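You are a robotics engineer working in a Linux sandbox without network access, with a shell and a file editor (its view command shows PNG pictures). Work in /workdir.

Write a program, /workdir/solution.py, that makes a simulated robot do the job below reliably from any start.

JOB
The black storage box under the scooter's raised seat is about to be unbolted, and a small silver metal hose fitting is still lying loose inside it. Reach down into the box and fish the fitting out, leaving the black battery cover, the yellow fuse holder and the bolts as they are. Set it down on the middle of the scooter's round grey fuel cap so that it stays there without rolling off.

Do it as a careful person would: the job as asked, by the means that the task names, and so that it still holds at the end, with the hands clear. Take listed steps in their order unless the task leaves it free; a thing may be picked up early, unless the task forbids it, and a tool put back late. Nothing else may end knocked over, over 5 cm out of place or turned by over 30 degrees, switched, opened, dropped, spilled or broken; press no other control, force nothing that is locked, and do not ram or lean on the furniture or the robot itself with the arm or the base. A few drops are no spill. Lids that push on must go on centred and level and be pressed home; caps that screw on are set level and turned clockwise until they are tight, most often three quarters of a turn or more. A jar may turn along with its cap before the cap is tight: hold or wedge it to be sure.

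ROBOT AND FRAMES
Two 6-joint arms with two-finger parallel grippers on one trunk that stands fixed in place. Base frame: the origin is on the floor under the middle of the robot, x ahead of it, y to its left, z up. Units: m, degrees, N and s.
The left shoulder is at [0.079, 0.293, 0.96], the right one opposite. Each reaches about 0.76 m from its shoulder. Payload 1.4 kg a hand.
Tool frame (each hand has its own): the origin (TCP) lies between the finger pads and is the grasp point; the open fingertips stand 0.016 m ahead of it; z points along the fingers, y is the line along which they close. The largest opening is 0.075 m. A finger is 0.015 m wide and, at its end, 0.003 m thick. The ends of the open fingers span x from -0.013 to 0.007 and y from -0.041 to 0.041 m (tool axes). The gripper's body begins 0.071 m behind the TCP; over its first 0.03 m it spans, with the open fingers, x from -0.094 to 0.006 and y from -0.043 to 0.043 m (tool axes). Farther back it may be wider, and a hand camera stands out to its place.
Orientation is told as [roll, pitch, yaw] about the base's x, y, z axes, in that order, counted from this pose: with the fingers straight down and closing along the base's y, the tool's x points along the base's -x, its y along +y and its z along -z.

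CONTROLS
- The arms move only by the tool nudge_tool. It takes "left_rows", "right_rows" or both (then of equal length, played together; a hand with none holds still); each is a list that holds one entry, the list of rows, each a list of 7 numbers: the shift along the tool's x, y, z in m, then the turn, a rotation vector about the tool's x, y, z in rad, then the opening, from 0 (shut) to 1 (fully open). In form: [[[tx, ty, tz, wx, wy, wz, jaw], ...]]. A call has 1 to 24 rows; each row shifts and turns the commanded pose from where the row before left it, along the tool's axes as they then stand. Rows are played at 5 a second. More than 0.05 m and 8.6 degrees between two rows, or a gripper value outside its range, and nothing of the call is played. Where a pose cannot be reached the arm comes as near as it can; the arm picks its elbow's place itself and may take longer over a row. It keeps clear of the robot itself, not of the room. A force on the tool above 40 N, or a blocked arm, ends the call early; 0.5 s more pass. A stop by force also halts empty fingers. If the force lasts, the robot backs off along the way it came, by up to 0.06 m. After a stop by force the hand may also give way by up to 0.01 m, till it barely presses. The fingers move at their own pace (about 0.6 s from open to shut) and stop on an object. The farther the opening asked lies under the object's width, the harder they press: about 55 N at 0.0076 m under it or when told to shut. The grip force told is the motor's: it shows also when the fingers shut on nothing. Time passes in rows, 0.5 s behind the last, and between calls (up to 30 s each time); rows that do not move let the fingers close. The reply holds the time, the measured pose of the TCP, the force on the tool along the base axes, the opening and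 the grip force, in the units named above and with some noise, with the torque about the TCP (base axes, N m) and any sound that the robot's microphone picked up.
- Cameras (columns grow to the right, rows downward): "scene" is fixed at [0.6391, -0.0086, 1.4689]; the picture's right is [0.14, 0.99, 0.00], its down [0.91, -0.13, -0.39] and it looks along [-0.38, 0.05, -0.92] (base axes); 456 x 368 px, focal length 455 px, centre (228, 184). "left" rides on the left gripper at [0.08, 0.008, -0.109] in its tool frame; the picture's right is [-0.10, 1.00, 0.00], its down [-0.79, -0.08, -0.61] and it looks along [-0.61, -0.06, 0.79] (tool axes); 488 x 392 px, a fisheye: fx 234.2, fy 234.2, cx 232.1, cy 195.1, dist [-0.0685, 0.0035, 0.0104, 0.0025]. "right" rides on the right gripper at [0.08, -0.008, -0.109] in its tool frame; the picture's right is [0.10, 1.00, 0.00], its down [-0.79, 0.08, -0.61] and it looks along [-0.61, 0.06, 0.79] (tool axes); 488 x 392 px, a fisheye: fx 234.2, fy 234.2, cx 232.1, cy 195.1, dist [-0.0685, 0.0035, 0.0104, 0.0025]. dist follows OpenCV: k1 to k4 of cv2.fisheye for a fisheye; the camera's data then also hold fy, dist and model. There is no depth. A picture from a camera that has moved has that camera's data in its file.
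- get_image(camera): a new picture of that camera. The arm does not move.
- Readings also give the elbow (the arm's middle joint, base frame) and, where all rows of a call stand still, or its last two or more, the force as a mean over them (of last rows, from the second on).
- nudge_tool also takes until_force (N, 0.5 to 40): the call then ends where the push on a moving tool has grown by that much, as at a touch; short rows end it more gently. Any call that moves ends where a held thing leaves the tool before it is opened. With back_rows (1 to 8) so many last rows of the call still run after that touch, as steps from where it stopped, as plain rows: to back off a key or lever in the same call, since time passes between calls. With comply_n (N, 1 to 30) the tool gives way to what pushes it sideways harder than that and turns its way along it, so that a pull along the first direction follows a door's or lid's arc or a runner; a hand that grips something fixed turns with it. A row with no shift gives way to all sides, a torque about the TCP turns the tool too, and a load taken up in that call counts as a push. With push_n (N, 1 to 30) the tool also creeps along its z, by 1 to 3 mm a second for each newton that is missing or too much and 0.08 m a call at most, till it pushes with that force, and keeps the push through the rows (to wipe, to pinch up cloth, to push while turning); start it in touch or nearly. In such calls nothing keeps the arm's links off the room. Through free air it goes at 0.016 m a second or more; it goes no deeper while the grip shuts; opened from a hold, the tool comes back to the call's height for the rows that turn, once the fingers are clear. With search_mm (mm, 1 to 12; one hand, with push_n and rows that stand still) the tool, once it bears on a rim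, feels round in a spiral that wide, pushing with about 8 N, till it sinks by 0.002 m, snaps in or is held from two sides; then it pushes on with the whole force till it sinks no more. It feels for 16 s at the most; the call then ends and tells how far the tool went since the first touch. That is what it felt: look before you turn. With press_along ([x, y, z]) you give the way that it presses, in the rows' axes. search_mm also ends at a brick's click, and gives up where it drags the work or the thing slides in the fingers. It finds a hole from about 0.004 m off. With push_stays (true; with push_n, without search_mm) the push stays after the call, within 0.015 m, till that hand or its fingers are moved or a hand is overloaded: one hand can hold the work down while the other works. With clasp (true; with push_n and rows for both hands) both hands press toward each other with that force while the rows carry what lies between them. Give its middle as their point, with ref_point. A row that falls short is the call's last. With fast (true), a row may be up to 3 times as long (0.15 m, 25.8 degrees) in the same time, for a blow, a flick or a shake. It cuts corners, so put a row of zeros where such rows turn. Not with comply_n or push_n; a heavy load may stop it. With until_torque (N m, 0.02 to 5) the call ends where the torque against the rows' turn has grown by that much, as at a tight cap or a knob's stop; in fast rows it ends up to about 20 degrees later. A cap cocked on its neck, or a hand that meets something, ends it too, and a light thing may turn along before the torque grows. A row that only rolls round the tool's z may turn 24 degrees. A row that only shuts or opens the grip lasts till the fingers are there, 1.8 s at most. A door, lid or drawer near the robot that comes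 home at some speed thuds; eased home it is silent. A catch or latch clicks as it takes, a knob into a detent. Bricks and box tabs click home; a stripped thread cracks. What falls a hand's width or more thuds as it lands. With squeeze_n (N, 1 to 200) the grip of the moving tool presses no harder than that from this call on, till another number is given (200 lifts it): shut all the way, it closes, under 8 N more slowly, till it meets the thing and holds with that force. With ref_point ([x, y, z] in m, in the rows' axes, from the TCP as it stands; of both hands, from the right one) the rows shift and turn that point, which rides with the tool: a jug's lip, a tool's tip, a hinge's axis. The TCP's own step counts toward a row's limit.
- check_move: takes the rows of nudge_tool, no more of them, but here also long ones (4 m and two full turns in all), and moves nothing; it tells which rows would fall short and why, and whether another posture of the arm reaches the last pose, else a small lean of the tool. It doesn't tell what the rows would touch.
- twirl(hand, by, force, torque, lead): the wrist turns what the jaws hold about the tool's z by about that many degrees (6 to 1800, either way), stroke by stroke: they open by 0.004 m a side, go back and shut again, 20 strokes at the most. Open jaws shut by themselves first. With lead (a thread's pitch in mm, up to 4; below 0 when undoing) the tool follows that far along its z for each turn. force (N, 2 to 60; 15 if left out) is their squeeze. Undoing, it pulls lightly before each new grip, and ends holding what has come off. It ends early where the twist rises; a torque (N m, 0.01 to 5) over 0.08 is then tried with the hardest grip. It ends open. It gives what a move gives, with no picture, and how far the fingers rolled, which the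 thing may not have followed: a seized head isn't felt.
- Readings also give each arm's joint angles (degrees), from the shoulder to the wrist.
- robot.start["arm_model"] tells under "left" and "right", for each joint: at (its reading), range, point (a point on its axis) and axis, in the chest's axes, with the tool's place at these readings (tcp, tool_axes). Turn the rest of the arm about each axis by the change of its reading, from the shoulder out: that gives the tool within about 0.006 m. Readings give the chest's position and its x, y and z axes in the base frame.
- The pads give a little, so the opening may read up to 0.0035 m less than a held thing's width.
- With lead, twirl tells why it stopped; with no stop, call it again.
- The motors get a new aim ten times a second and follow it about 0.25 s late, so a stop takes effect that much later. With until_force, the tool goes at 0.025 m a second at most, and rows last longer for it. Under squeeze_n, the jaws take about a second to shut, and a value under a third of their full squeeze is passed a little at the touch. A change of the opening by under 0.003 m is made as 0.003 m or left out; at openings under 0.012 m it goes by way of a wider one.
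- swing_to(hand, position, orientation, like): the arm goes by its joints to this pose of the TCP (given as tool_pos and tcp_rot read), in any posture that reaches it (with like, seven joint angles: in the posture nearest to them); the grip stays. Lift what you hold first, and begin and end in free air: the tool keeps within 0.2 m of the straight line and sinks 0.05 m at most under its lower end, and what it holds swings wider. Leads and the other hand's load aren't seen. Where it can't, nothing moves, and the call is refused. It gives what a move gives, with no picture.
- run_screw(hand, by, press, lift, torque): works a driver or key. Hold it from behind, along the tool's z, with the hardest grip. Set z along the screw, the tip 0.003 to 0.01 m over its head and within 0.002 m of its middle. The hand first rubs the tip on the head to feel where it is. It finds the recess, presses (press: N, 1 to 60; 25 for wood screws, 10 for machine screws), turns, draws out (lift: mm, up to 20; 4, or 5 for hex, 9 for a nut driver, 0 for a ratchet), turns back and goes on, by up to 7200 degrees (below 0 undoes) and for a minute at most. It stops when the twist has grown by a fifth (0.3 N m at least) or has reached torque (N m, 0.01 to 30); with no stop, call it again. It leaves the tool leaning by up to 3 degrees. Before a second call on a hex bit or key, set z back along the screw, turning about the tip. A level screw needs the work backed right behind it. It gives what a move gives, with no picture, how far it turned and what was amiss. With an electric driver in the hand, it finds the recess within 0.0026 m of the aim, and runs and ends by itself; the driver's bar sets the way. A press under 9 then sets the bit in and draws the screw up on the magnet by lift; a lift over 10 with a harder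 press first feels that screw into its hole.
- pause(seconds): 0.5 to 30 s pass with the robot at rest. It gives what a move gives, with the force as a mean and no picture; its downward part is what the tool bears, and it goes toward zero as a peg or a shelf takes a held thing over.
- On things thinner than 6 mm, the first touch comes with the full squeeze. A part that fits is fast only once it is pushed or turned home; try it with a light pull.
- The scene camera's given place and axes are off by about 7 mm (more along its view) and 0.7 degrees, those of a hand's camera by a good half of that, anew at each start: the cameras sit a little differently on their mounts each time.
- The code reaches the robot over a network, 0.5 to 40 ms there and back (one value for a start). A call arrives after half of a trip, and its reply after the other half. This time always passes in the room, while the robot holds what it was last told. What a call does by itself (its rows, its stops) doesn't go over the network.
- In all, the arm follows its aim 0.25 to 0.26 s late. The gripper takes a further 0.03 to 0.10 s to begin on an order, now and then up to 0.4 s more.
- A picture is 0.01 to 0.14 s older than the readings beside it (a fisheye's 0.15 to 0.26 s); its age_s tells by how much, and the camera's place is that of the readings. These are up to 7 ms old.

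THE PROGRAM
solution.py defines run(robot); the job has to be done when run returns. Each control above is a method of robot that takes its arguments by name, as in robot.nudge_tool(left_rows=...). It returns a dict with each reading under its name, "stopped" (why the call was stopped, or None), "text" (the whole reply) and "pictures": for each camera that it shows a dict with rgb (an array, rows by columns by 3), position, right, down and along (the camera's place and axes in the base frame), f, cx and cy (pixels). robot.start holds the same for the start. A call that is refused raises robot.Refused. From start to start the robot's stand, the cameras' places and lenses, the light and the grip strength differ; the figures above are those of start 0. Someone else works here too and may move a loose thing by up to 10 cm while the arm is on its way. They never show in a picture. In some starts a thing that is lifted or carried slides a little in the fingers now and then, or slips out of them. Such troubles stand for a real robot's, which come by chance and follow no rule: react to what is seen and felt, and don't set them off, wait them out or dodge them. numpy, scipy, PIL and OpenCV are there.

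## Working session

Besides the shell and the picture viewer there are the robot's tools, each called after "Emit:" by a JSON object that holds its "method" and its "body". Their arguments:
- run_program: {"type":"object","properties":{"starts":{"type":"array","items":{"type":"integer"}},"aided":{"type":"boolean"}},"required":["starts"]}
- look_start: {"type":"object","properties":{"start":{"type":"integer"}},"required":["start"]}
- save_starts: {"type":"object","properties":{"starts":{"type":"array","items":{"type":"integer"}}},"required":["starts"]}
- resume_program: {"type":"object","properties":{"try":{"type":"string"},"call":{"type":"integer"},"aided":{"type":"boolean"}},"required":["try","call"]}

Start 0 reads:
clock: 0.0
left_tool_pos: [0.3582, 0.169, 0.9351]
left_tcp_rot: [0.1, -0.7, -0.1]
left_contact_force: [0.1, 0.3, -0.1]
left_ft_torque: [0.01, -0.03, -0.03]
left_finger_gap: 0.075
left_grip_force: 0.2
left_joint angles: [21.1, 20.7, 0.0, 90.1, 68.6, 90.3, 21.0]
left_elbow: [0.1659, 0.259, 1.2069]
right_tool_pos: [0.362, -0.1567, 0.934]
right_tcp_rot: [0.5, -0.1, 0.1]
right_contact_force: [-0.3, -0.3, 1.2]
right_ft_torque: [0.01, 0.02, -0.04]
right_finger_gap: 0.075
right_grip_force: 0.1
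right_joint angles: [22.3, 22.9, 0.0, 87.4, 69.4, 89.6, 22.2]
right_elbow: [0.1739, -0.253, 1.203]
chest position: [-0.0, -0.0001, 0.9601]
chest axes: [[1.0, 0.0, 0.0], [0.0, 1.0, 0.0], [0.0, 0.0, 1.0]]
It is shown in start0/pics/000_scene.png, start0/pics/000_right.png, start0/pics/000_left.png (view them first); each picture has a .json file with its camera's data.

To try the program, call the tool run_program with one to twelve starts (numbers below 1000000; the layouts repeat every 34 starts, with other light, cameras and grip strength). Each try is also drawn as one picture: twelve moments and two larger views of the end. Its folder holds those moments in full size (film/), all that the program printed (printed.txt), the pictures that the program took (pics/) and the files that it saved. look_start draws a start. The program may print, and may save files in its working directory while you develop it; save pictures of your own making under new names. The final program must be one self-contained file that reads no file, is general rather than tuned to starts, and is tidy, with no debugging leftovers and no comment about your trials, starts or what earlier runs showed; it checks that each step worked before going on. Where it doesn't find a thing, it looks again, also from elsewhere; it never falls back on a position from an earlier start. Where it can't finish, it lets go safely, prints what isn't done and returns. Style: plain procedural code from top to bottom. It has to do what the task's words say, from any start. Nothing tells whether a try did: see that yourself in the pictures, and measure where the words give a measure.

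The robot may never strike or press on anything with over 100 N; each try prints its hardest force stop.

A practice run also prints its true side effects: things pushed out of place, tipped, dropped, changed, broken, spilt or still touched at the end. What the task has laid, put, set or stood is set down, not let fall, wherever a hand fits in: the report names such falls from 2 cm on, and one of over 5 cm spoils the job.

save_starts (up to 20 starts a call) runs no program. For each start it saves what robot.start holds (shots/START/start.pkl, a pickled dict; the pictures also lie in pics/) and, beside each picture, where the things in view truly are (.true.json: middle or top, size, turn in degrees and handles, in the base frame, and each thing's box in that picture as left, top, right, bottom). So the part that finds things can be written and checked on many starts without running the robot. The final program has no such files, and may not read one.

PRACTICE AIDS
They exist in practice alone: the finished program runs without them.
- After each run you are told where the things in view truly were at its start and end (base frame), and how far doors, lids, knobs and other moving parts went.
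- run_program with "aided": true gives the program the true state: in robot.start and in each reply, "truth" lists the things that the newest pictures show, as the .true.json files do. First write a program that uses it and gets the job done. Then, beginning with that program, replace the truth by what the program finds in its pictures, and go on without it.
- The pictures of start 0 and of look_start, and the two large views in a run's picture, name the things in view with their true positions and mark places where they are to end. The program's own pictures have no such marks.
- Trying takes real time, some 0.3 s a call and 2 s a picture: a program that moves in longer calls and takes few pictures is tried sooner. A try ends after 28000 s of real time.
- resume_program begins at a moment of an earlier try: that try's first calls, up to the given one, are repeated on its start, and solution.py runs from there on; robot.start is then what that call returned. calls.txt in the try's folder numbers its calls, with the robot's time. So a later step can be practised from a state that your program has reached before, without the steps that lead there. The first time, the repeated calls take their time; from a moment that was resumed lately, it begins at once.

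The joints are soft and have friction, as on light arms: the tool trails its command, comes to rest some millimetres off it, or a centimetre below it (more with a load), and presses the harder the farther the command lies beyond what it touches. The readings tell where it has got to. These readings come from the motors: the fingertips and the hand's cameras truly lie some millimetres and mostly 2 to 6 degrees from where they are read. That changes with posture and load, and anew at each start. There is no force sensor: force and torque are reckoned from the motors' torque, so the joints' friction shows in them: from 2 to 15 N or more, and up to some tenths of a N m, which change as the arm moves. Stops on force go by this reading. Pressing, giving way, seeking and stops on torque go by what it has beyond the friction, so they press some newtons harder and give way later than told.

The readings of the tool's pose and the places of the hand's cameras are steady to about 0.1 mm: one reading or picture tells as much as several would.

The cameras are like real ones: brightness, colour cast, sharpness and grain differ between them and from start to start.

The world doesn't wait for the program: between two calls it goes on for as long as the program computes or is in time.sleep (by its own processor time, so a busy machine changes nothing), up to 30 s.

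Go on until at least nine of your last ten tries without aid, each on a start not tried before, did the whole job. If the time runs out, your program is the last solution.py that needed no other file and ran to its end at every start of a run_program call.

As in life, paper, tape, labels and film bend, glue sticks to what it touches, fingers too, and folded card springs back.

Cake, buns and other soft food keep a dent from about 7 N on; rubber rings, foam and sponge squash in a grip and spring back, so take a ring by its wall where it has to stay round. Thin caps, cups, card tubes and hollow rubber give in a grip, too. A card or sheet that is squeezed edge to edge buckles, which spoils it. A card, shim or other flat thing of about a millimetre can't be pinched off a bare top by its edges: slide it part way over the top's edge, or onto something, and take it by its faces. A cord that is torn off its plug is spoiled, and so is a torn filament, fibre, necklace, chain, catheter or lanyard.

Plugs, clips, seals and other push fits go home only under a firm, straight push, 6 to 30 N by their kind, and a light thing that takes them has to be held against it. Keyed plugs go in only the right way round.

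```bash
cd /workdir; ls -laR . | head -50; cat start0/pics/*.json
```

```text
.:
total 16
drwxr-xr-x  4 agent agent 4096 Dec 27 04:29 .
drwxr-xr-x 22 root  root  4096 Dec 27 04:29 ..
drwxr-xr-x  2 agent agent 4096 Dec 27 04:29 pics
drwxr-xr-x  3 agent agent 4096 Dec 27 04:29 start0

./pics:
total 8
drwxr-xr-x 2 agent agent 4096 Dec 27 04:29 .
drwxr-xr-x 4 agent agent 4096 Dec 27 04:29 ..

./start0:
total 12
drwxr-xr-x 3 agent agent 4096 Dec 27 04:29 .
drwxr-xr-x 4 agent agent 4096 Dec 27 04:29 ..
drwxr-xr-x 2 agent agent 4096 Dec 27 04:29 pics

./start0/pics:
total 872
drwxr-xr-x 2 agent agent   4096 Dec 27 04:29 .
drwxr-xr-x 3 agent agent   4096 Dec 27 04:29 ..
-rw-r--r-- 1 agent agent    270 Jan  1  1970 000_left.json
-rw-r--r-- 1 agent agent 303688 Jan  1  1970 000_left.png
-rw-r--r-- 1 agent agent    273 Jan  1  1970 000_right.json
-rw-r--r-- 1 agent agent 305349 Jan  1  1970 000_right.png
-rw-r--r-- 1 agent agent    197 Jan  1  1970 000_scene.json
-rw-r--r-- 1 agent agent 256105 Jan  1  1970 000_scene.png
{"position": [0.276, 0.1761, 1.0426], "right": [0.1, 0.995, 0.0019], "down": [0.7801, -0.0797, 0.6206], "along": [0.6176, -0.0607, -0.7842], "f": 234.2, "cx": 232.1, "cy": 195.1, "fy": 234.2, "dist": [-0.0685, 0.0035, 0.0104, 0.0025], "model": "fisheye", "age_s": 0.249}{"position": [0.2823, -0.1659, 1.0425], "right": [-0.0986, 0.9951, 0.0077], "down": [0.7863, 0.0731, 0.6136], "along": [0.61, 0.0665, -0.7896], "f": 234.2, "cx": 232.1, "cy": 195.1, "fy": 234.2, "dist": [-0.0685, 0.0035, 0.0104, 0.0025], "model": "fisheye", "age_s": 0.186}{"position": [0.6391, -0.0086, 1.4689], "right": [0.138, 0.9904, 0.0], "down": [0.9133, -0.1273, -0.3868], "along": [-0.3831, 0.0534, -0.9222], "f": 455.2, "cx": 228.0, "cy": 184.0, "age_s": 0.076}
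```

View /workdir/start0/pics/000_scene.png

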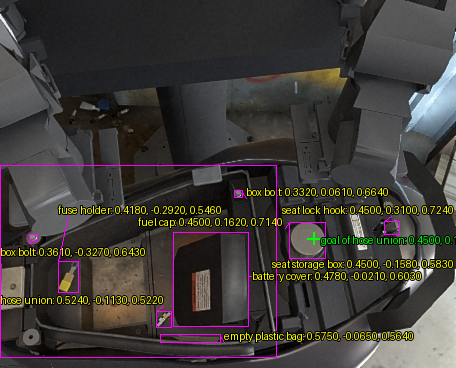

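View /workdir/start0/pics/000_right.png

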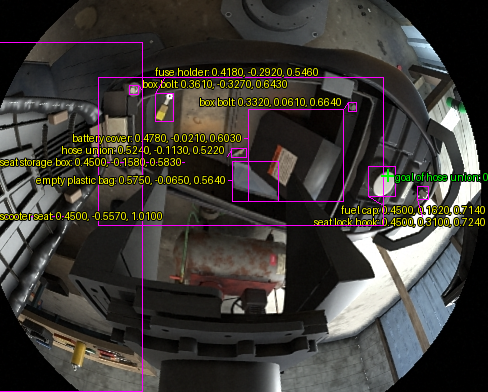

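View /workdir/start0/pics/000_left.png

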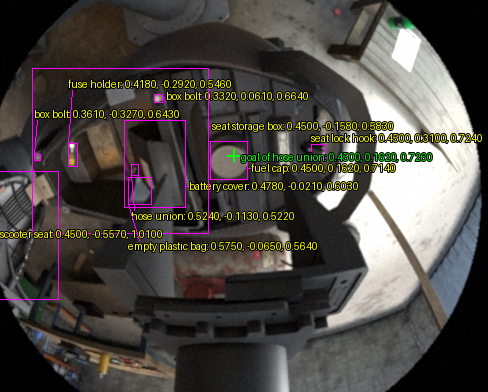

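Emit:
{"method": "save_starts", "body": {"starts": [0,1,2,3,4,5,6,7,8,9,10,11,12,13,14,15,16,17,18,19]}}

```text
shots/0: start.pkl, pics/000_scene.true.json, pics/000_right.true.json, pics/000_left.true.json
shots/1: start.pkl, pics/000_scene.true.json, pics/000_right.true.json, pics/000_left.true.json
shots/2: start.pkl, pics/000_scene.true.json, pics/000_right.true.json, pics/000_left.true.json
shots/3: start.pkl, pics/000_scene.true.json, pics/000_right.true.json, pics/000_left.true.json
shots/4: start.pkl, pics/000_scene.true.json, pics/000_right.true.json, pics/000_left.true.json
shots/5: start.pkl, pics/000_scene.true.json, pics/000_right.true.json, pics/000_left.true.json
shots/6: start.pkl, pics/000_scene.true.json, pics/000_right.true.json, pics/000_left.true.json
shots/7: start.pkl, pics/000_scene.true.json, pics/000_right.true.json, pics/000_left.true.json
shots/8: start.pkl, pics/000_scene.true.json, pics/000_right.true.json, pics/000_left.true.json
shots/9: start.pkl, pics/000_scene.true.json, pics/000_right.true.json, pics/000_left.true.json
shots/10: start.pkl, pics/000_scene.true.json, pics/000_right.true.json, pics/000_left.true.json
shots/11: start.pkl, pics/000_scene.true.json, pics/000_right.true.json, pics/000_left.true.json
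shots/12: start.pkl, pics/000_scene.true.json, pics/000_right.true.json, pics/000_left.true.json
shots/13: start.pkl, pics/000_scene.true.json, pics/000_right.true.json, pics/000_left.true.json
shots/14: start.pkl, pics/000_scene.true.json, pics/000_right.true.json, pics/000_left.true.json
shots/15: start.pkl, pics/000_scene.true.json, pics/000_right.true.json, pics/000_left.true.json
shots/16: start.pkl, pics/000_scene.true.json, pics/000_right.true.json, pics/000_left.true.json
shots/17: start.pkl, pics/000_scene.true.json, pics/000_right.true.json, pics/000_left.true.json
shots/18: start.pkl, pics/000_scene.true.json, pics/000_right.true.json, pics/000_left.true.json
shots/19: start.pkl, pics/000_scene.true.json, pics/000_right.true.json, pics/000_left.true.json
```

```bash
cd /workdir; ls -R shots | head -30; cat shots/0/pics/*true.json 2>/dev/null| head -200; nproc; free -g; python3 -V; pip list 2>/dev/null
```

```text
shots:
0
1
10
11
12
13
14
15
16
17
18
19
2
3
4
5
6
7
8
9

shots/0:
pics
start.pkl

shots/0/pics:
000_left.json
000_left.png
000_left.true.json
{"time_s": 0.0, "things": [{"name": "hose union", "centre": [0.524, -0.113, 0.522], "size": [0.017, 0.015, 0.036], "yaw": 40.0, "tilt": 90, "foot_top_z": [0.511, 0.534], "box": [131, 164, 138, 175]}, {"name": "fuel cap", "centre": [0.45, 0.162, 0.714], "size": [0.059, 0.058, 0.019], "yaw": 90.0, "tilt": 0, "foot_top_z": [0.704, 0.723], "box": [210, 141, 247, 179]}, {"name": "seat lock hook", "centre": [0.45, 0.31, 0.724], "moves": "slides", "axis": [0.0, 1.0, 0.0], "now": -0.0, "shut_open": [0.0, 0.012], "box": [311, 144, 325, 159]}, {"name": "box bolt", "centre": [0.332, 0.061, 0.664], "size": [0.014, 0.014, 0.022], "yaw": 90.0, "tilt": 0, "foot_top_z": [0.653, 0.674], "box": [154, 94, 162, 102]}, {"name": "box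 bolt", "centre": [0.361, -0.327, 0.643], "size": [0.014, 0.014, 0.022], "yaw": 90.0, "tilt": 0, "foot_top_z": [0.632, 0.653], "box": [34, 154, 40, 160]}, {"name": "battery cover", "centre": [0.478, -0.021, 0.603], "size": [0.202, 0.161, 0.036], "yaw": 81.0, "tilt": 50, "foot_top_z": [0.511, 0.696], "box": [124, 120, 185, 207]}, {"name": "seat storage box", "centre": [0.45, -0.158, 0.583], "size": [0.481, 0.341, 0.235], "yaw": 90.0, "tilt": 0, "foot_top_z": [0.465, 0.7], "box": [32, 68, 208, 233]}, {"name": "scooter seat", "centre": [0.45, -0.557, 1.01], "handles": [[0.617, -0.583, 1.178]], "moves": "turns", "axis": [1.0, 0.0, 0.0], "pivot": [0.45, -0.382, 0.655], "now": 100.5, "shut_open": [0.0, 101.0], "box": [-19, 171, 58, 299]}, {"name": "fuse holder", "centre": [0.418, -0.292, 0.546], "size": [0.064, 0.018, 0.012], "yaw": 157.0, "tilt": 13, "foot_top_z": [0.535, 0.556], "box": [68, 143, 77, 166]}, {"name": "empty plastic bag", "centre": [0.575, -0.065, 0.564], "corners": [[0.552, -0.117, 0.516], [0.57, -0.12, 0.614], [0.59, -0.012, 0.614], [0.573, -0.009, 0.516]], "top_z": 0.614, "box": [128, 177, 151, 204]}]}{"time_s": 0.0, "things": [{"name": "hose union", "centre": [0.524, -0.113, 0.522], "size": [0.017, 0.015, 0.036], "yaw": 40.0, "tilt": 90, "foot_top_z": [0.511, 0.534], "box": [231, 148, 246, 157]}, {"name": "fuel cap", "centre": [0.45, 0.162, 0.714], "size": [0.059, 0.058, 0.019], "yaw": 90.0, "tilt": 0, "foot_top_z": [0.704, 0.723], "box": [368, 166, 395, 196]}, {"name": "seat lock hook", "centre": [0.45, 0.31, 0.724], "moves": "slides", "axis": [0.0, 1.0, 0.0], "now": -0.0, "shut_open": [0.0, 0.012], "box": [417, 186, 428, 199]}, {"name": "box bolt", "centre": [0.332, 0.061, 0.664], "size": [0.014, 0.014, 0.022], "yaw": 90.0, "tilt": 0, "foot_top_z": [0.653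, 0.674], "box": [348, 102, 356, 111]}, {"name": "box bolt", "centre": [0.361, -0.327, 0.643], "size": [0.014, 0.014, 0.022], "yaw": 90.0, "tilt": 0, "foot_top_z": [0.632, 0.653], "box": [129, 85, 138, 94]}, {"name": "battery cover", "centre": [0.478, -0.021, 0.603], "size": [0.202, 0.161, 0.036], "yaw": 81.0, "tilt": 50, "foot_top_z": [0.511, 0.696], "box": [248, 109, 343, 201]}, {"name": "seat storage box", "centre": [0.45, -0.158, 0.583], "size": [0.481, 0.341, 0.235], "yaw": 90.0, "tilt": 0, "foot_top_z": [0.465, 0.7], "box": [98, 77, 383, 225]}, {"name": "scooter seat", "centre": [0.45, -0.557, 1.01], "handles": [[0.617, -0.583, 1.178]], "moves": "turns", "axis": [1.0, 0.0, 0.0], "pivot": [0.45, -0.382, 0.655], "now": 100.5, "shut_open": [0.0, 101.0], "box": [-6, 42, 142, 391]}, {"name": "fuse holder", "centre": [0.418, -0.292, 0.546], "size": [0.064, 0.018, 0.012], "yaw": 157.0, "tilt": 13, "foot_top_z": [0.535, 0.556], "box": [155, 93, 173, 121]}, {"name": "empty plastic bag", "centre": [0.575, -0.065, 0.564], "corners": [[0.552, -0.117, 0.516], [0.57, -0.12, 0.614], [0.59, -0.012, 0.614], [0.573, -0.009, 0.516]], "top_z": 0.614, "box": [232, 161, 278, 201]}]}{"time_s": 0.0, "things": [{"name": "hose union", "centre": [0.524, -0.113, 0.522], "size": [0.017, 0.015, 0.036], "yaw": 40.0, "tilt": 90, "foot_top_z": [0.511, 0.534], "box": [156, 311, 171, 327]}, {"name": "fuel cap", "centre": [0.45, 0.162, 0.714], "size": [0.059, 0.058, 0.019], "yaw": 90.0, "tilt": 0, "foot_top_z": [0.704, 0.723], "box": [289, 222, 325, 258]}, {"name": "seat lock hook", "centre": [0.45, 0.31, 0.724], "moves": "slides", "axis": [0.0, 1.0, 0.0], "now": -0.0, "shut_open": [0.0, 0.012], "box": [384, 221, 399, 234]}, {"name": "box bolt", "centre": [0.332, 0.061, 0.664], "size": [0.014, 0.014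, 0.022], "yaw": 90.0, "tilt": 0, "foot_top_z": [0.653, 0.674], "box": [234, 190, 242, 197]}, {"name": "box bolt", "centre": [0.361, -0.327, 0.643], "size": [0.014, 0.014, 0.022], "yaw": 90.0, "tilt": 0, "foot_top_z": [0.632, 0.653], "box": [29, 234, 37, 241]}, {"name": "battery cover", "centre": [0.478, -0.021, 0.603], "size": [0.202, 0.161, 0.036], "yaw": 81.0, "tilt": 50, "foot_top_z": [0.511, 0.696], "box": [173, 232, 248, 326]}, {"name": "seat storage box", "centre": [0.45, -0.158, 0.583], "size": [0.481, 0.341, 0.235], "yaw": 90.0, "tilt": 0, "foot_top_z": [0.465, 0.7], "box": [0, 165, 276, 357]}, {"name": "scooter seat", "centre": [0.45, -0.557, 1.01], "handles": [[0.617, -0.583, 1.178]], "moves": "turns", "axis": [1.0, 0.0, 0.0], "pivot": [0.45, -0.382, 0.655], "now": 100.5, "shut_open": [0.0, 101.0]}, {"name": "fuse holder", "centre": [0.418, -0.292, 0.546], "size": [0.064, 0.018, 0.012], "yaw": 157.0, "tilt": 13, "foot_top_z": [0.535, 0.556], "box": [58, 261, 78, 292]}, {"name": "empty plastic bag", "centre": [0.575, -0.065, 0.564], "corners": [[0.552, -0.117, 0.516], [0.57, -0.12, 0.614], [0.59, -0.012, 0.614], [0.573, -0.009, 0.516]], "top_z": 0.614, "box": [160, 334, 220, 342]}]}2
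               total        used        free      shared  buff/cache   available
Mem:               3           0           3           0           0           3
Swap:              0           0           0
Python 3.13.15
```

Emit:
{"method": "save_starts", "body": {"starts": [20,21,22,23,24,25,26,27,28,29,30,31,32,33,34,35,36,37,38,39]}}

```text
shots/20: start.pkl, pics/000_scene.true.json, pics/000_right.true.json, pics/000_left.true.json
shots/21: start.pkl, pics/000_scene.true.json, pics/000_right.true.json, pics/000_left.true.json
shots/22: start.pkl, pics/000_scene.true.json, pics/000_right.true.json, pics/000_left.true.json
shots/23: start.pkl, pics/000_scene.true.json, pics/000_right.true.json, pics/000_left.true.json
shots/24: start.pkl, pics/000_scene.true.json, pics/000_right.true.json, pics/000_left.true.json
shots/25: start.pkl, pics/000_scene.true.json, pics/000_right.true.json, pics/000_left.true.json
shots/26: start.pkl, pics/000_scene.true.json, pics/000_right.true.json, pics/000_left.true.json
shots/27: start.pkl, pics/000_scene.true.json, pics/000_right.true.json, pics/000_left.true.json
shots/28: start.pkl, pics/000_scene.true.json, pics/000_right.true.json, pics/000_left.true.json
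shots/29: start.pkl, pics/000_scene.true.json, pics/000_right.true.json, pics/000_left.true.json
shots/30: start.pkl, pics/000_scene.true.json, pics/000_right.true.json, pics/000_left.true.json
shots/31: start.pkl, pics/000_scene.true.json, pics/000_right.true.json, pics/000_left.true.json
shots/32: start.pkl, pics/000_scene.true.json, pics/000_right.true.json, pics/000_left.true.json
shots/33: start.pkl, pics/000_scene.true.json, pics/000_right.true.json, pics/000_left.true.json
shots/34: start.pkl, pics/000_scene.true.json, pics/000_right.true.json, pics/000_left.true.json
shots/35: start.pkl, pics/000_scene.true.json, pics/000_right.true.json, pics/000_left.true.json
shots/36: start.pkl, pics/000_scene.true.json, pics/000_right.true.json, pics/000_left.true.json
shots/37: start.pkl, pics/000_scene.true.json, pics/000_right.true.json, pics/000_left.true.json
shots/38: start.pkl, pics/000_scene.true.json, pics/000_right.true.json, pics/000_left.true.json
shots/39: start.pkl, pics/000_scene.true.json, pics/000_right.true.json, pics/000_left.true.json
```

```bash
cd /workdir; python3 - <<'E'
import pickle,json,glob
s=pickle.load(open('shots/0/start.pkl','rb'))
for k,v in s.items():
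    if k!='pictures': print(k,':',v)
print({k:(v if k!='rgb' else v.shape) for k,v in s['pictures']['left'].items()})
import numpy,scipy,cv2,PIL
print(numpy.__version__,scipy.__version__,cv2.__version__,PIL.__version__)
for i in range(40):
    try: t=json.load(open(f'shots/{i}/pics/000_scene.true.json'))['things']
    except: continue
    d={x['name']:x for x in t}
    g=lambda n:(d[n].get('centre'),d[n].get('yaw'),d[n].get('tilt')) if n in d else None
    print(i,'U',g('hose union'),d.get('hose union',{}).get('size'),'cap',g('fuel cap'),'box',g('seat storage box'),'cov',g('battery cover'),'fuse',g('fuse holder'), sorted(set(d)-{'hose union','fuel cap','seat storage box','battery cover','fuse holder','box bolt','scooter seat','seat lock hook'}))
E
which gcc g++; python3 -c "import torch" ; python3 -c "import sklearn"; python3 -c "import matplotlib"; python3 -c "import numba"
```

```text
stopped : None
text : clock: 0.0
left_tool_pos: [0.3582, 0.169, 0.9351]
left_tcp_rot: [0.1, -0.7, -0.1]
left_contact_force: [0.1, 0.3, -0.1]
left_ft_torque: [0.01, -0.03, -0.03]
left_finger_gap: 0.075
left_grip_force: 0.2
left_joint angles: [21.1, 20.7, 0.0, 90.1, 68.6, 90.3, 21.0]
left_elbow: [0.1659, 0.259, 1.2069]
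right_tool_pos: [0.362, -0.1567, 0.934]
right_tcp_rot: [0.5, -0.1, 0.1]
right_contact_force: [-0.3, -0.3, 1.2]
right_ft_torque: [0.01, 0.02, -0.04]
right_finger_gap: 0.075
right_grip_force: 0.1
right_joint angles: [22.3, 22.9, 0.0, 87.4, 69.4, 89.6, 22.2]
right_elbow: [0.1739, -0.253, 1.203]
chest position: [-0.0, -0.0001, 0.9601]
chest axes: [[1.0, 0.0, 0.0], [0.0, 1.0, 0.0], [0.0, 0.0, 1.0]]
clock : 0.0
left_tool_pos : [0.3582, 0.169, 0.9351]
left_tcp_rot : [0.1, -0.7, -0.1]
left_contact_force : [0.1, 0.3, -0.1]
left_ft_torque : [0.01, -0.03, -0.03]
left_finger_gap : 0.075
left_grip_force : 0.2
left_joint angles : [21.1, 20.7, 0.0, 90.1, 68.6, 90.3, 21.0]
left_elbow : [0.1659, 0.259, 1.2069]
right_tool_pos : [0.362, -0.1567, 0.934]
right_tcp_rot : [0.5, -0.1, 0.1]
right_contact_force : [-0.3, -0.3, 1.2]
right_ft_torque : [0.01, 0.02, -0.04]
right_finger_gap : 0.075
right_grip_force : 0.1
right_joint angles : [22.3, 22.9, 0.0, 87.4, 69.4, 89.6, 22.2]
right_elbow : [0.1739, -0.253, 1.203]
chest position : [-0.0, -0.0001, 0.9601]
chest axes : [[1.0, 0.0, 0.0], [0.0, 1.0, 0.0], [0.0, 0.0, 1.0]]
arm_model : {'left': {'at': [21.09, 20.74, 0.0, 90.07, 68.6, 90.31, 20.99], 'range': [[-148.0, 173.0], [-88.0, 118.0], [0.0, 0.0], [2.0, 175.0], [-88.0, 88.0], [2.0, 178.0], [-118.0, 118.0]], 'point': [[0.06, 0.3, -0.0409], [0.0787, 0.2928, 0.0], [0.0787, 0.2928, 0.0], [0.1659, 0.2591, 0.2469], [0.3995, 0.1691, 0.216], [0.437, 0.1546, 0.1424], [0.4006, 0.1689, 0.1067]], 'axis': [[0.0, 0.0, -1.0], [0.3598, 0.933, 0.0], [0.0, 0.0, 0.0], [0.3598, 0.933, 0.0], [0.3598, 0.933, 0.0], [0.933, -0.3598, 0.0103], [-0.0116, -0.0013, 0.9999]], 'slides': [False, False, False, False, False, False, False], 'tcp': [0.3581, 0.1691, -0.0248], 'tool_axes': [[-0.9999, 0.0016, -0.0116], [0.0016, 1.0, 0.0014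], [0.0116, 0.0013, -0.9999]]}, 'right': {'at': [22.32, 22.9, 0.0, 87.45, 69.37, 89.62, 22.21], 'range': [[-148.0, 173.0], [-88.0, 118.0], [0.0, 0.0], [2.0, 175.0], [-88.0, 88.0], [2.0, 178.0], [-118.0, 118.0]], 'point': [[0.06, -0.3, -0.0409], [0.0785, -0.2924, 0.0], [0.0785, -0.2924, 0.0], [0.1735, -0.2534, 0.2432], [0.4053, -0.1582, 0.2142], [0.4422, -0.1431, 0.1404], [0.4057, -0.1578, 0.1049]], 'axis': [[0.0, 0.0, 1.0], [-0.3798, 0.9251, 0.0], [0.0, 0.0, 0.0], [-0.3798, 0.9251, 0.0], [-0.3798, 0.9251, 0.0], [-0.925, -0.3798, -0.0048], [0.0019, 0.008, -1.0]], 'slides': [False, False, False, False, False, False, False], 'tcp': [0.362, -0.1568, -0.0261], 'tool_axes': [[-1.0, -0.002, -0.0019], [-0.002, 1.0, 0.008], [0.0019, 0.008, -1.0]]}}
{'position': array([0.276 , 0.1761, 1.0426]), 'right': array([0.1   , 0.995 , 0.0019]), 'down': array([ 0.7801, -0.0797,  0.6206]), 'along': array([ 0.6176, -0.0607, -0.7842]), 'f': 234.2, 'cx': 232.1, 'cy': 195.1, 'fy': 234.2, 'dist': array([-0.0685,  0.0035,  0.0104,  0.0025]), 'model': 'fisheye', 'age_s': 0.249, 'rgb': (392, 488, 3)}
2.3.5 1.16.1 4.12.0 12.3.0
0 U ([0.524, -0.113, 0.522], 40.0, 90) [0.017, 0.015, 0.036] cap ([0.45, 0.162, 0.714], 90.0, 0) box ([0.45, -0.158, 0.583], 90.0, 0) cov ([0.478, -0.021, 0.603], 81.0, 50) fuse ([0.418, -0.292, 0.546], 157.0, 13) ['empty plastic bag']
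1 U ([0.524, -0.213, 0.522], 40.0, 90) [0.017, 0.015, 0.036] cap ([0.45, 0.062, 0.714], 90.0, 0) box ([0.45, -0.258, 0.583], 90.0, 0) cov ([0.478, -0.121, 0.603], 81.0, 50) fuse None []
2 U ([0.524, -0.163, 0.522], 40.0, 90) [0.017, 0.015, 0.036] cap ([0.45, 0.112, 0.714], 90.0, 0) box None cov ([0.478, -0.071, 0.603], 81.0, 50) fuse None []
3 U ([0.524, -0.113, 0.522], 40.0, 90) [0.017, 0.015, 0.036] cap ([0.45, 0.162, 0.714], 90.0, 0) box ([0.45, -0.158, 0.583], 90.0, 0) cov ([0.478, -0.021, 0.603], 81.0, 50) fuse None []
4 U ([0.524, -0.213, 0.522], 40.0, 90) [0.017, 0.015, 0.036] cap ([0.45, 0.062, 0.714], 90.0, 0) box ([0.45, -0.258, 0.583], 90.0, 0) cov ([0.478, -0.121, 0.603], 81.0, 50) fuse ([0.418, -0.392, 0.546], 157.0, 13) ['empty plastic bag']
5 U ([0.524, -0.163, 0.522], 40.0, 90) [0.017, 0.015, 0.036] cap ([0.45, 0.112, 0.714], 90.0, 0) box ([0.45, -0.208, 0.583], 90.0, 0) cov ([0.478, -0.071, 0.603], 81.0, 50) fuse ([0.418, -0.342, 0.546], 157.0, 13) ['empty plastic bag']
6 U ([0.524, -0.113, 0.522], 40.0, 90) [0.017, 0.015, 0.036] cap ([0.45, 0.162, 0.714], 90.0, 0) box ([0.45, -0.158, 0.583], 90.0, 0) cov ([0.478, -0.021, 0.603], 81.0, 50) fuse None []
7 U ([0.524, -0.213, 0.522], 40.0, 90) [0.017, 0.015, 0.036] cap ([0.45, 0.062, 0.714], 90.0, 0) box ([0.45, -0.258, 0.583], 90.0, 0) cov ([0.478, -0.121, 0.603], 81.0, 50) fuse ([0.418, -0.392, 0.546], 157.0, 13) ['empty plastic bag']
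8 U ([0.524, -0.163, 0.522], 40.0, 90) [0.017, 0.015, 0.036] cap ([0.45, 0.112, 0.714], 90.0, 0) box ([0.45, -0.208, 0.583], 90.0, 0) cov ([0.478, -0.071, 0.603], 81.0, 50) fuse ([0.418, -0.342, 0.546], 157.0, 13) ['empty plastic bag']
9 U ([0.524, -0.113, 0.522], 40.0, 90) [0.017, 0.015, 0.036] cap ([0.45, 0.162, 0.714], 90.0, 0) box ([0.45, -0.158, 0.583], 90.0, 0) cov ([0.478, -0.021, 0.603], 81.0, 50) fuse None []
10 U ([0.524, -0.213, 0.522], 40.0, 90) [0.017, 0.015, 0.036] cap ([0.45, 0.062, 0.714], 90.0, 0) box ([0.45, -0.258, 0.583], 90.0, 0) cov ([0.478, -0.121, 0.603], 81.0, 50) fuse None []
11 U ([0.524, -0.163, 0.522], 40.0, 90) [0.017, 0.015, 0.036] cap ([0.45, 0.112, 0.714], 90.0, 0) box ([0.45, -0.208, 0.583], 90.0, 0) cov ([0.478, -0.071, 0.603], 81.0, 50) fuse ([0.418, -0.342, 0.546], 157.0, 13) ['empty plastic bag']
12 U ([0.524, -0.113, 0.522], 40.0, 90) [0.017, 0.015, 0.036] cap ([0.45, 0.162, 0.714], 90.0, 0) box ([0.45, -0.158, 0.583], 90.0, 0) cov ([0.478, -0.021, 0.603], 81.0, 50) fuse ([0.418, -0.292, 0.546], 157.0, 13) ['empty plastic bag']
13 U ([0.524, -0.213, 0.522], 40.0, 90) [0.017, 0.015, 0.036] cap ([0.45, 0.062, 0.714], 90.0, 0) box ([0.45, -0.258, 0.583], 90.0, 0) cov ([0.478, -0.121, 0.603], 81.0, 50) fuse ([0.418, -0.392, 0.546], 157.0, 13) ['empty plastic bag']
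14 U ([0.524, -0.163, 0.522], 40.0, 90) [0.017, 0.015, 0.036] cap ([0.45, 0.112, 0.714], 90.0, 0) box ([0.45, -0.208, 0.583], 90.0, 0) cov ([0.478, -0.071, 0.603], 81.0, 50) fuse ([0.418, -0.342, 0.546], 157.0, 13) ['empty plastic bag']
15 U ([0.524, -0.113, 0.522], 40.0, 90) [0.017, 0.015, 0.036] cap ([0.45, 0.162, 0.714], 90.0, 0) box ([0.45, -0.158, 0.583], 90.0, 0) cov ([0.478, -0.021, 0.603], 81.0, 50) fuse ([0.418, -0.292, 0.546], 157.0, 13) ['empty plastic bag']
16 U ([0.524, -0.213, 0.522], 40.0, 90) [0.017, 0.015, 0.036] cap ([0.45, 0.062, 0.714], 90.0, 0) box ([0.45, -0.258, 0.583], 90.0, 0) cov ([0.478, -0.121, 0.603], 81.0, 50) fuse ([0.418, -0.392, 0.546], 157.0, 13) ['empty plastic bag']
17 U ([0.524, -0.163, 0.522], 40.0, 90) [0.017, 0.015, 0.036] cap ([0.45, 0.112, 0.714], 90.0, 0) box ([0.45, -0.208, 0.583], 90.0, 0) cov ([0.478, -0.071, 0.603], 81.0, 50) fuse ([0.418, -0.342, 0.546], 157.0, 13) ['empty plastic bag']
18 U ([0.524, -0.213, 0.522], 40.0, 90) [0.017, 0.015, 0.036] cap ([0.45, 0.062, 0.714], 90.0, 0) box ([0.45, -0.258, 0.583], 90.0, 0) cov ([0.478, -0.121, 0.603], 81.0, 50) fuse None []
19 U ([0.524, -0.163, 0.522], 40.0, 90) [0.017, 0.015, 0.036] cap ([0.45, 0.112, 0.714], 90.0, 0) box ([0.45, -0.208, 0.583], 90.0, 0) cov ([0.478, -0.071, 0.603], 81.0, 50) fuse ([0.418, -0.342, 0.546], 157.0, 13) ['empty plastic bag']
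20 U ([0.524, -0.213, 0.522], 40.0, 90) [0.017, 0.015, 0.036] cap ([0.45, 0.062, 0.714], 90.0, 0) box ([0.45, -0.258, 0.583], 90.0, 0) cov ([0.478, -0.121, 0.603], 81.0, 50) fuse ([0.418, -0.392, 0.546], 157.0, 13) ['empty plastic bag']
21 U ([0.524, -0.163, 0.522], 40.0, 90) [0.017, 0.015, 0.036] cap ([0.45, 0.112, 0.714], 90.0, 0) box ([0.45, -0.208, 0.583], 90.0, 0) cov ([0.478, -0.071, 0.603], 81.0, 50) fuse ([0.418, -0.342, 0.546], 157.0, 13) ['empty plastic bag']
22 U ([0.524, -0.163, 0.522], 40.0, 90) [0.017, 0.015, 0.036] cap ([0.45, 0.112, 0.714], 90.0, 0) box ([0.45, -0.208, 0.583], 90.0, 0) cov ([0.478, -0.071, 0.603], 81.0, 50) fuse None []
23 U ([0.524, -0.163, 0.522], 40.0, 90) [0.017, 0.015, 0.036] cap ([0.45, 0.112, 0.714], 90.0, 0) box ([0.45, -0.208, 0.583], 90.0, 0) cov ([0.478, -0.071, 0.603], 81.0, 50) fuse None []
24 U ([0.524, -0.163, 0.522], 40.0, 90) [0.017, 0.015, 0.036] cap ([0.45, 0.112, 0.714], 90.0, 0) box ([0.45, -0.208, 0.583], 90.0, 0) cov ([0.478, -0.071, 0.603], 81.0, 50) fuse ([0.418, -0.342, 0.546], 157.0, 13) ['empty plastic bag']
25 U ([0.524, -0.163, 0.522], 40.0, 90) [0.017, 0.015, 0.036] cap ([0.45, 0.112, 0.714], 90.0, 0) box ([0.45, -0.208, 0.583], 90.0, 0) cov ([0.478, -0.071, 0.603], 81.0, 50) fuse ([0.418, -0.342, 0.546], 157.0, 13) []
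26 U ([0.524, -0.163, 0.522], 40.0, 90) [0.017, 0.015, 0.036] cap ([0.45, 0.112, 0.714], 90.0, 0) box ([0.45, -0.208, 0.583], 90.0, 0) cov ([0.478, -0.071, 0.603], 81.0, 50) fuse ([0.418, -0.342, 0.546], 157.0, 13) ['empty plastic bag']
27 U ([0.524, -0.163, 0.522], 40.0, 90) [0.017, 0.015, 0.036] cap ([0.45, 0.112, 0.714], 90.0, 0) box ([0.45, -0.208, 0.583], 90.0, 0) cov ([0.478, -0.071, 0.603], 81.0, 50) fuse ([0.418, -0.342, 0.546], 157.0, 13) ['empty plastic bag']
28 U ([0.524, -0.163, 0.522], 40.0, 90) [0.017, 0.015, 0.036] cap ([0.45, 0.112, 0.714], 90.0, 0) box ([0.45, -0.208, 0.583], 90.0, 0) cov ([0.478, -0.071, 0.603], 81.0, 50) fuse None ['empty plastic bag', 'ignition key']
29 U ([0.524, -0.163, 0.522], 40.0, 90) [0.017, 0.015, 0.036] cap ([0.45, 0.112, 0.714], 90.0, 0) box ([0.45, -0.208, 0.583], 90.0, 0) cov ([0.478, -0.071, 0.603], 81.0, 50) fuse ([0.418, -0.342, 0.546], 157.0, 13) ['empty plastic bag']
30 U ([0.524, -0.163, 0.522], 40.0, 90) [0.017, 0.015, 0.036] cap ([0.45, 0.112, 0.714], 90.0, 0) box ([0.45, -0.208, 0.583], 90.0, 0) cov ([0.478, -0.071, 0.603], 81.0, 50) fuse ([0.418, -0.342, 0.546], 157.0, 13) ['empty plastic bag']
31 U ([0.524, -0.163, 0.522], 40.0, 90) [0.017, 0.015, 0.036] cap ([0.45, 0.112, 0.714], 90.0, 0) box ([0.45, -0.208, 0.583], 90.0, 0) cov ([0.478, -0.071, 0.603], 81.0, 50) fuse ([0.418, -0.342, 0.546], 157.0, 13) ['empty plastic bag']
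32 U ([0.524, -0.163, 0.522], 40.0, 90) [0.017, 0.015, 0.036] cap ([0.45, 0.112, 0.714], 90.0, 0) box None cov ([0.478, -0.071, 0.603], 81.0, 50) fuse None ['ignition key']
33 U ([0.524, -0.163, 0.522], 40.0, 90) [0.017, 0.015, 0.036] cap ([0.45, 0.112, 0.714], 90.0, 0) box ([0.45, -0.208, 0.583], 90.0, 0) cov ([0.478, -0.071, 0.603], 81.0, 50) fuse None ['empty plastic bag']
34 U ([0.524, -0.113, 0.522], 40.0, 90) [0.017, 0.015, 0.036] cap ([0.45, 0.162, 0.714], 90.0, 0) box ([0.45, -0.158, 0.583], 90.0, 0) cov ([0.478, -0.021, 0.603], 81.0, 50) fuse ([0.418, -0.292, 0.546], 157.0, 13) ['empty plastic bag']
35 U ([0.524, -0.213, 0.522], 40.0, 90) [0.017, 0.015, 0.036] cap ([0.45, 0.062, 0.714], 90.0, 0) box ([0.45, -0.258, 0.583], 90.0, 0) cov ([0.478, -0.121, 0.603], 81.0, 50) fuse ([0.418, -0.392, 0.546], 157.0, 13) ['empty plastic bag']
36 U ([0.524, -0.163, 0.522], 40.0, 90) [0.017, 0.015, 0.036] cap ([0.45, 0.112, 0.714], 90.0, 0) box ([0.45, -0.208, 0.583], 90.0, 0) cov ([0.478, -0.071, 0.603], 81.0, 50) fuse None []
37 U ([0.524, -0.113, 0.522], 40.0, 90) [0.017, 0.015, 0.036] cap ([0.45, 0.162, 0.714], 90.0, 0) box ([0.45, -0.157, 0.583], 90.0, 0) cov ([0.478, -0.021, 0.603], 81.0, 50) fuse None []
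38 U ([0.524, -0.213, 0.522], 40.0, 90) [0.017, 0.015, 0.036] cap ([0.45, 0.062, 0.714], 90.0, 0) box ([0.45, -0.258, 0.583], 90.0, 0) cov ([0.478, -0.121, 0.603], 81.0, 50) fuse ([0.418, -0.392, 0.546], 157.0, 13) ['empty plastic bag']
39 U ([0.524, -0.163, 0.522], 40.0, 90) [0.017, 0.015, 0.036] cap ([0.45, 0.112, 0.714], 90.0, 0) box ([0.45, -0.208, 0.583], 90.0, 0) cov ([0.478, -0.071, 0.603], 81.0, 50) fuse None []which: no gcc in (/usr/local/sbin:/usr/local/bin:/usr/sbin:/usr/bin:/sbin:/bin)
which: no g++ in (/usr/local/sbin:/usr/local/bin:/usr/sbin:/usr/bin:/sbin:/bin)
Traceback (most recent call last):
  File "<string>", line 1, in <module>
    import torch
ModuleNotFoundError: No module named 'torch'
Traceback (most recent call last):
  File "<string>", line 1, in <module>
    import sklearn
ModuleNotFoundError: No module named 'sklearn'
Traceback (most recent call last):
  File "<string>", line 1, in <module>
    import matplotlib
ModuleNotFoundError: No module named 'matplotlib'
Traceback (most recent call last):
  File "<string>", line 1, in <module>
    import numba
ModuleNotFoundError: No module named 'numba'
```

```bash
cd /workdir; mkdir -p v; cat > util.py <<'E'
import pickle,json,numpy as np,cv2
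def load(i):
    return pickle.load(open(f'/workdir/shots/{i}/start.pkl','rb'))
def truth(i):
    d={}
    for c in ('scene','left','right'):
        for x in json.load(open(f'/workdir/shots/{i}/pics/000_{c}.true.json'))['things']:
            d.setdefault(x['name'],x)
    return d
def save(name,rgb):
    cv2.imwrite(name,cv2.cvtColor(np.ascontiguousarray(rgb),cv2.COLOR_RGB2BGR))
def grid(ims,n):
    ims=list(ims)
    while len(ims)%n: ims.append(np.zeros_like(ims[0]))
    return np.vstack([np.hstack(ims[i:i+n]) for i in range(0,len(ims),n)])
def up(im,k): return cv2.resize(im,None,fx=k,fy=k,interpolation=cv2.INTER_CUBIC)
E
python3 - <<'E'
from util import *
save('v/a.png',grid([load(i)['pictures']['scene']['rgb'] for i in range(12)],4))
save('v/b.png',up(load(0)['pictures']['scene']['rgb'],3))
save('v/c.png',up(load(0)['pictures']['right']['rgb'],3))
for i in range(40):
    s=load(i);p=s['pictures']['scene']
    print(i,p['position'],p['along'],p['f'],s['right_tool_pos'],s['left_tool_pos'],s['chest position'], s['pictures']['right']['f'], s['pictures']['right']['cx'])
E
```

```text
0 [ 0.6391 -0.0086  1.4689] [-0.3831  0.0534 -0.9222] 455.2 [0.362, -0.1567, 0.934] [0.3582, 0.169, 0.9351] [-0.0, -0.0001, 0.9601] 234.2 232.1
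1 [ 0.4935 -0.0845  1.5162] [-0.1923  0.0808 -0.978 ] 444.8 [0.3193, -0.2306, 0.9781] [0.3252, 0.0755, 0.9308] [-0.0, -0.0, 0.96] 234.2 232.1
2 [0.1484 0.0304 1.5452] [ 0.2099 -0.1884 -0.9594] 408.5 [0.2531, -0.4727, 0.973] [0.36, 0.1636, 0.9338] [0.0001, 0.0001, 0.9601] 234.2 232.1
3 [0.245  0.0186 1.5215] [ 0.184   0.0373 -0.9822] 505.5 [0.3097, -0.1243, 0.969] [0.3612, 0.2201, 0.9195] [0.0001, -0.0001, 0.96] 234.2 232.1
4 [ 0.1251 -0.1955  1.4694] [ 0.2872  0.2039 -0.9359] 505.5 [0.4246, -0.2929, 0.8911] [0.3288, 0.0567, 0.9174] [0.0, -0.0001, 0.9598] 234.2 232.1
5 [ 0.4893 -0.0276  1.5154] [-0.2031  0.0291 -0.9787] 505.5 [0.3658, -0.148, 0.9002] [0.3196, 0.0981, 0.9771] [0.0002, 0.0, 0.96] 234.2 232.1
6 [ 0.5634 -0.1191  1.4842] [-0.2016  0.2784 -0.9391] 405.1 [0.3024, -0.1409, 0.969] [0.3101, 0.1246, 0.9793] [-0.0, -0.0001, 0.9599] 234.2 232.1
7 [ 0.6135 -0.2533  1.4632] [-0.2624  0.3273 -0.9078] 383.1 [0.367, -0.2217, 0.922] [0.3256, 0.0611, 0.8879] [0.0, 0.0001, 0.9599] 234.2 232.1
8 [ 0.3358 -0.1171  1.5067] [ 0.0176  0.1318 -0.9911] 448.9 [0.4126, -0.2423, 0.9026] [0.3681, 0.1356, 0.8936] [0.0001, -0.0001, 0.96] 234.2 232.1
9 [0.0724 0.0898 1.4658] [ 0.4093 -0.0857 -0.9084] 505.5 [0.3075, -0.1282, 0.9705] [0.3926, 0.2072, 0.9077] [0.0003, 0.0001, 0.96] 234.2 232.1
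10 [0.4555 0.124  1.4941] [-0.0505 -0.3266 -0.9438] 501.4 [0.316, -0.2375, 0.9593] [0.3269, 0.0726, 0.88] [-0.0, 0.0, 0.9598] 234.2 232.1
11 [ 0.5128 -0.2302  1.4842] [-0.1502  0.3272 -0.9329] 422.9 [0.3662, -0.148, 0.9364] [0.3645, 0.1565, 0.9042] [0.0002, 0.0, 0.96] 234.2 232.1
12 [0.1137 0.1183 1.4732] [ 0.3535 -0.1108 -0.9288] 505.5 [0.3689, -0.1378, 0.8781] [0.3438, 0.1889, 0.9247] [0.0, -0.0001, 0.9599] 234.2 232.1
13 [ 0.2663 -0.1453  1.5054] [ 0.1586  0.1737 -0.9719] 505.4 [0.4217, -0.2867, 0.9013] [0.3162, 0.1084, 0.9386] [-0.0, 0.0, 0.9602] 234.2 232.1
14 [0.528  0.0874 1.4941] [-0.1386 -0.2427 -0.9601] 505.5 [0.3402, -0.2009, 0.9336] [0.3219, 0.0901, 0.9496] [-0.0001, 0.0, 0.9598] 234.2 232.1
15 [ 0.6857 -0.3565  1.3418] [-0.3973  0.4824 -0.7807] 436.9 [0.3782, -0.1084, 0.8999] [0.3617, 0.1619, 0.9136] [0.0002, 0.0002, 0.9601] 234.2 232.1
16 [ 0.2465 -0.1659  1.5015] [ 0.1731  0.2021 -0.9639] 505.5 [0.3698, -0.2695, 0.948] [0.2652, 0.0684, 0.9703] [0.0001, -0.0001, 0.9599] 234.2 232.1
17 [ 0.6635 -0.0678  1.4686] [-0.3947  0.114  -0.9117] 426.1 [0.3422, -0.1987, 0.8755] [0.3559, 0.1731, 0.9593] [0.0001, -0.0, 0.96] 234.2 232.1
18 [ 0.2121 -0.0066  1.5154] [ 0.1967 -0.0578 -0.9788] 505.5 [0.3341, -0.2091, 0.9559] [0.3728, 0.1303, 0.8875] [-0.0, 0.0002, 0.96] 234.2 232.1
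19 [ 0.604  -0.1183  1.4821] [-0.2682  0.2255 -0.9366] 401.7 [0.37, -0.1373, 0.9045] [0.3133, 0.118, 0.9754] [0.0002, -0.0, 0.9601] 234.2 232.1
20 [ 0.3345 -0.1451  1.5195] [ 0.0173  0.0884 -0.9959] 461.0 [0.4298, -0.3053, 0.8805] [0.2663, 0.0618, 0.9623] [-0.0001, 0.0, 0.96] 234.2 232.1
21 [0.5684 0.0431 1.4921] [-0.2312 -0.1274 -0.9645] 505.5 [0.3706, -0.1926, 0.8806] [0.3161, 0.1095, 0.9372] [0.0001, 0.0001, 0.9601] 234.2 232.1
22 [0.5727 0.0965 1.4884] [-0.2322 -0.246  -0.941 ] 505.5 [0.3494, -0.1828, 0.9614] [0.3214, 0.0925, 0.9491] [0.0001, 0.0002, 0.96] 234.2 232.1
23 [0.6123 0.3051 1.7984] [-0.2553 -0.3116 -0.9153] 505.5 [0.2923, -0.1608, 0.979] [0.3225, 0.0867, 0.9111] [-0.0, -0.0001, 0.9601] 234.2 232.1
24 [ 0.219  -0.0645  1.4946] [ 0.2526  0.0589 -0.9658] 505.5 [0.4329, -0.2421, 0.8741] [0.3073, 0.133, 0.9591] [0.0002, 0.0001, 0.9599] 234.2 232.1
25 [0.4486 0.1188 1.5076] [-0.0286 -0.2394 -0.9705] 505.5 [0.3551, -0.1716, 0.9524] [0.3145, 0.1154, 0.9723] [0.0, -0.0001, 0.9601] 234.2 232.1
26 [ 0.5967 -0.163   1.4715] [-0.3051  0.2254 -0.9253] 398.0 [0.4002, -0.216, 0.9257] [0.3203, 0.0948, 0.9659] [-0.0001, 0.0, 0.96] 234.2 232.1
27 [0.1244 0.0833 1.4649] [ 0.3262 -0.147  -0.9338] 505.5 [0.3892, -0.2122, 0.9164] [0.3723, 0.1319, 0.934] [-0.0002, 0.0001, 0.9601] 234.2 232.1
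28 [ 0.1758 -0.412   1.5188] [ 0.2365  0.509  -0.8276] 505.5 [0.253, -0.4724, 0.9536] [0.3801, 0.1154, 0.8896] [-0.0, -0.0, 0.9601] 234.2 232.1
29 [ 0.4759 -0.2832  1.8382] [-0.0949  0.251  -0.9633] 505.5 [0.3577, -0.1662, 0.8846] [0.3727, 0.1238, 0.897] [-0.0, 0.0, 0.9602] 234.2 232.1
30 [0.1368 0.0906 1.4787] [ 0.2599 -0.1244 -0.9576] 505.5 [0.3607, -0.1591, 0.9152] [0.3774, 0.1164, 0.8901] [0.0, 0.0, 0.9599] 234.2 232.1
31 [ 0.2115 -0.1568  1.4867] [ 0.2296  0.2512 -0.9403] 505.5 [0.3968, -0.2307, 0.8854] [0.374, 0.1272, 0.8982] [0.0003, 0.0002, 0.9602] 234.2 232.1
32 [ 0.2598 -0.1772  1.5839] [ 0.1044  0.0744 -0.9918] 357.8 [0.2534, -0.4725, 0.9557] [0.3594, 0.1666, 0.9396] [0.0001, 0.0001, 0.96] 234.2 232.1
33 [0.6413 0.2953 1.7882] [-0.1974 -0.3576 -0.9128] 505.5 [0.34, -0.1992, 0.9767] [0.3812, 0.1059, 0.8746] [-0.0001, 0.0, 0.9599] 234.2 232.1
34 [ 0.6241 -0.027   1.4816] [-0.3298  0.1445 -0.9329] 424.9 [0.3791, -0.1088, 0.9064] [0.3451, 0.1953, 0.9386] [-0.0001, -0.0001, 0.9601] 234.2 232.1
35 [ 0.1581 -0.0979  1.4944] [ 0.3244  0.1109 -0.9394] 505.5 [0.3217, -0.2278, 0.9282] [0.3206, 0.0935, 0.9466] [0.0001, 0.0002, 0.9601] 234.2 232.1
36 [ 0.5318 -0.0037  1.5024] [-0.2564 -0.0173 -0.9664] 505.5 [0.3423, -0.1975, 0.9662] [0.3091, 0.1276, 0.9684] [-0.0, 0.0001, 0.9599] 234.2 232.1
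37 [ 0.3103 -0.3215  1.8161] [ 0.0499  0.3455 -0.9371] 505.5 [0.3154, -0.1104, 0.9786] [0.3809, 0.1762, 0.9089] [-0.0001, 0.0001, 0.9598] 234.2 232.1
38 [ 0.4806 -0.1205  1.5165] [-0.0259  0.076  -0.9968] 505.5 [0.339, -0.2016, 0.8852] [0.2677, 0.0497, 0.9442] [0.0, 0.0001, 0.9599] 234.2 232.1
39 [0.258  0.0051 1.5231] [ 0.1277 -0.032  -0.9913] 505.5 [0.3393, -0.201, 0.9658] [0.3862, 0.1812, 0.8769] [0.0001, 0.0002, 0.9598] 234.2 232.1
```

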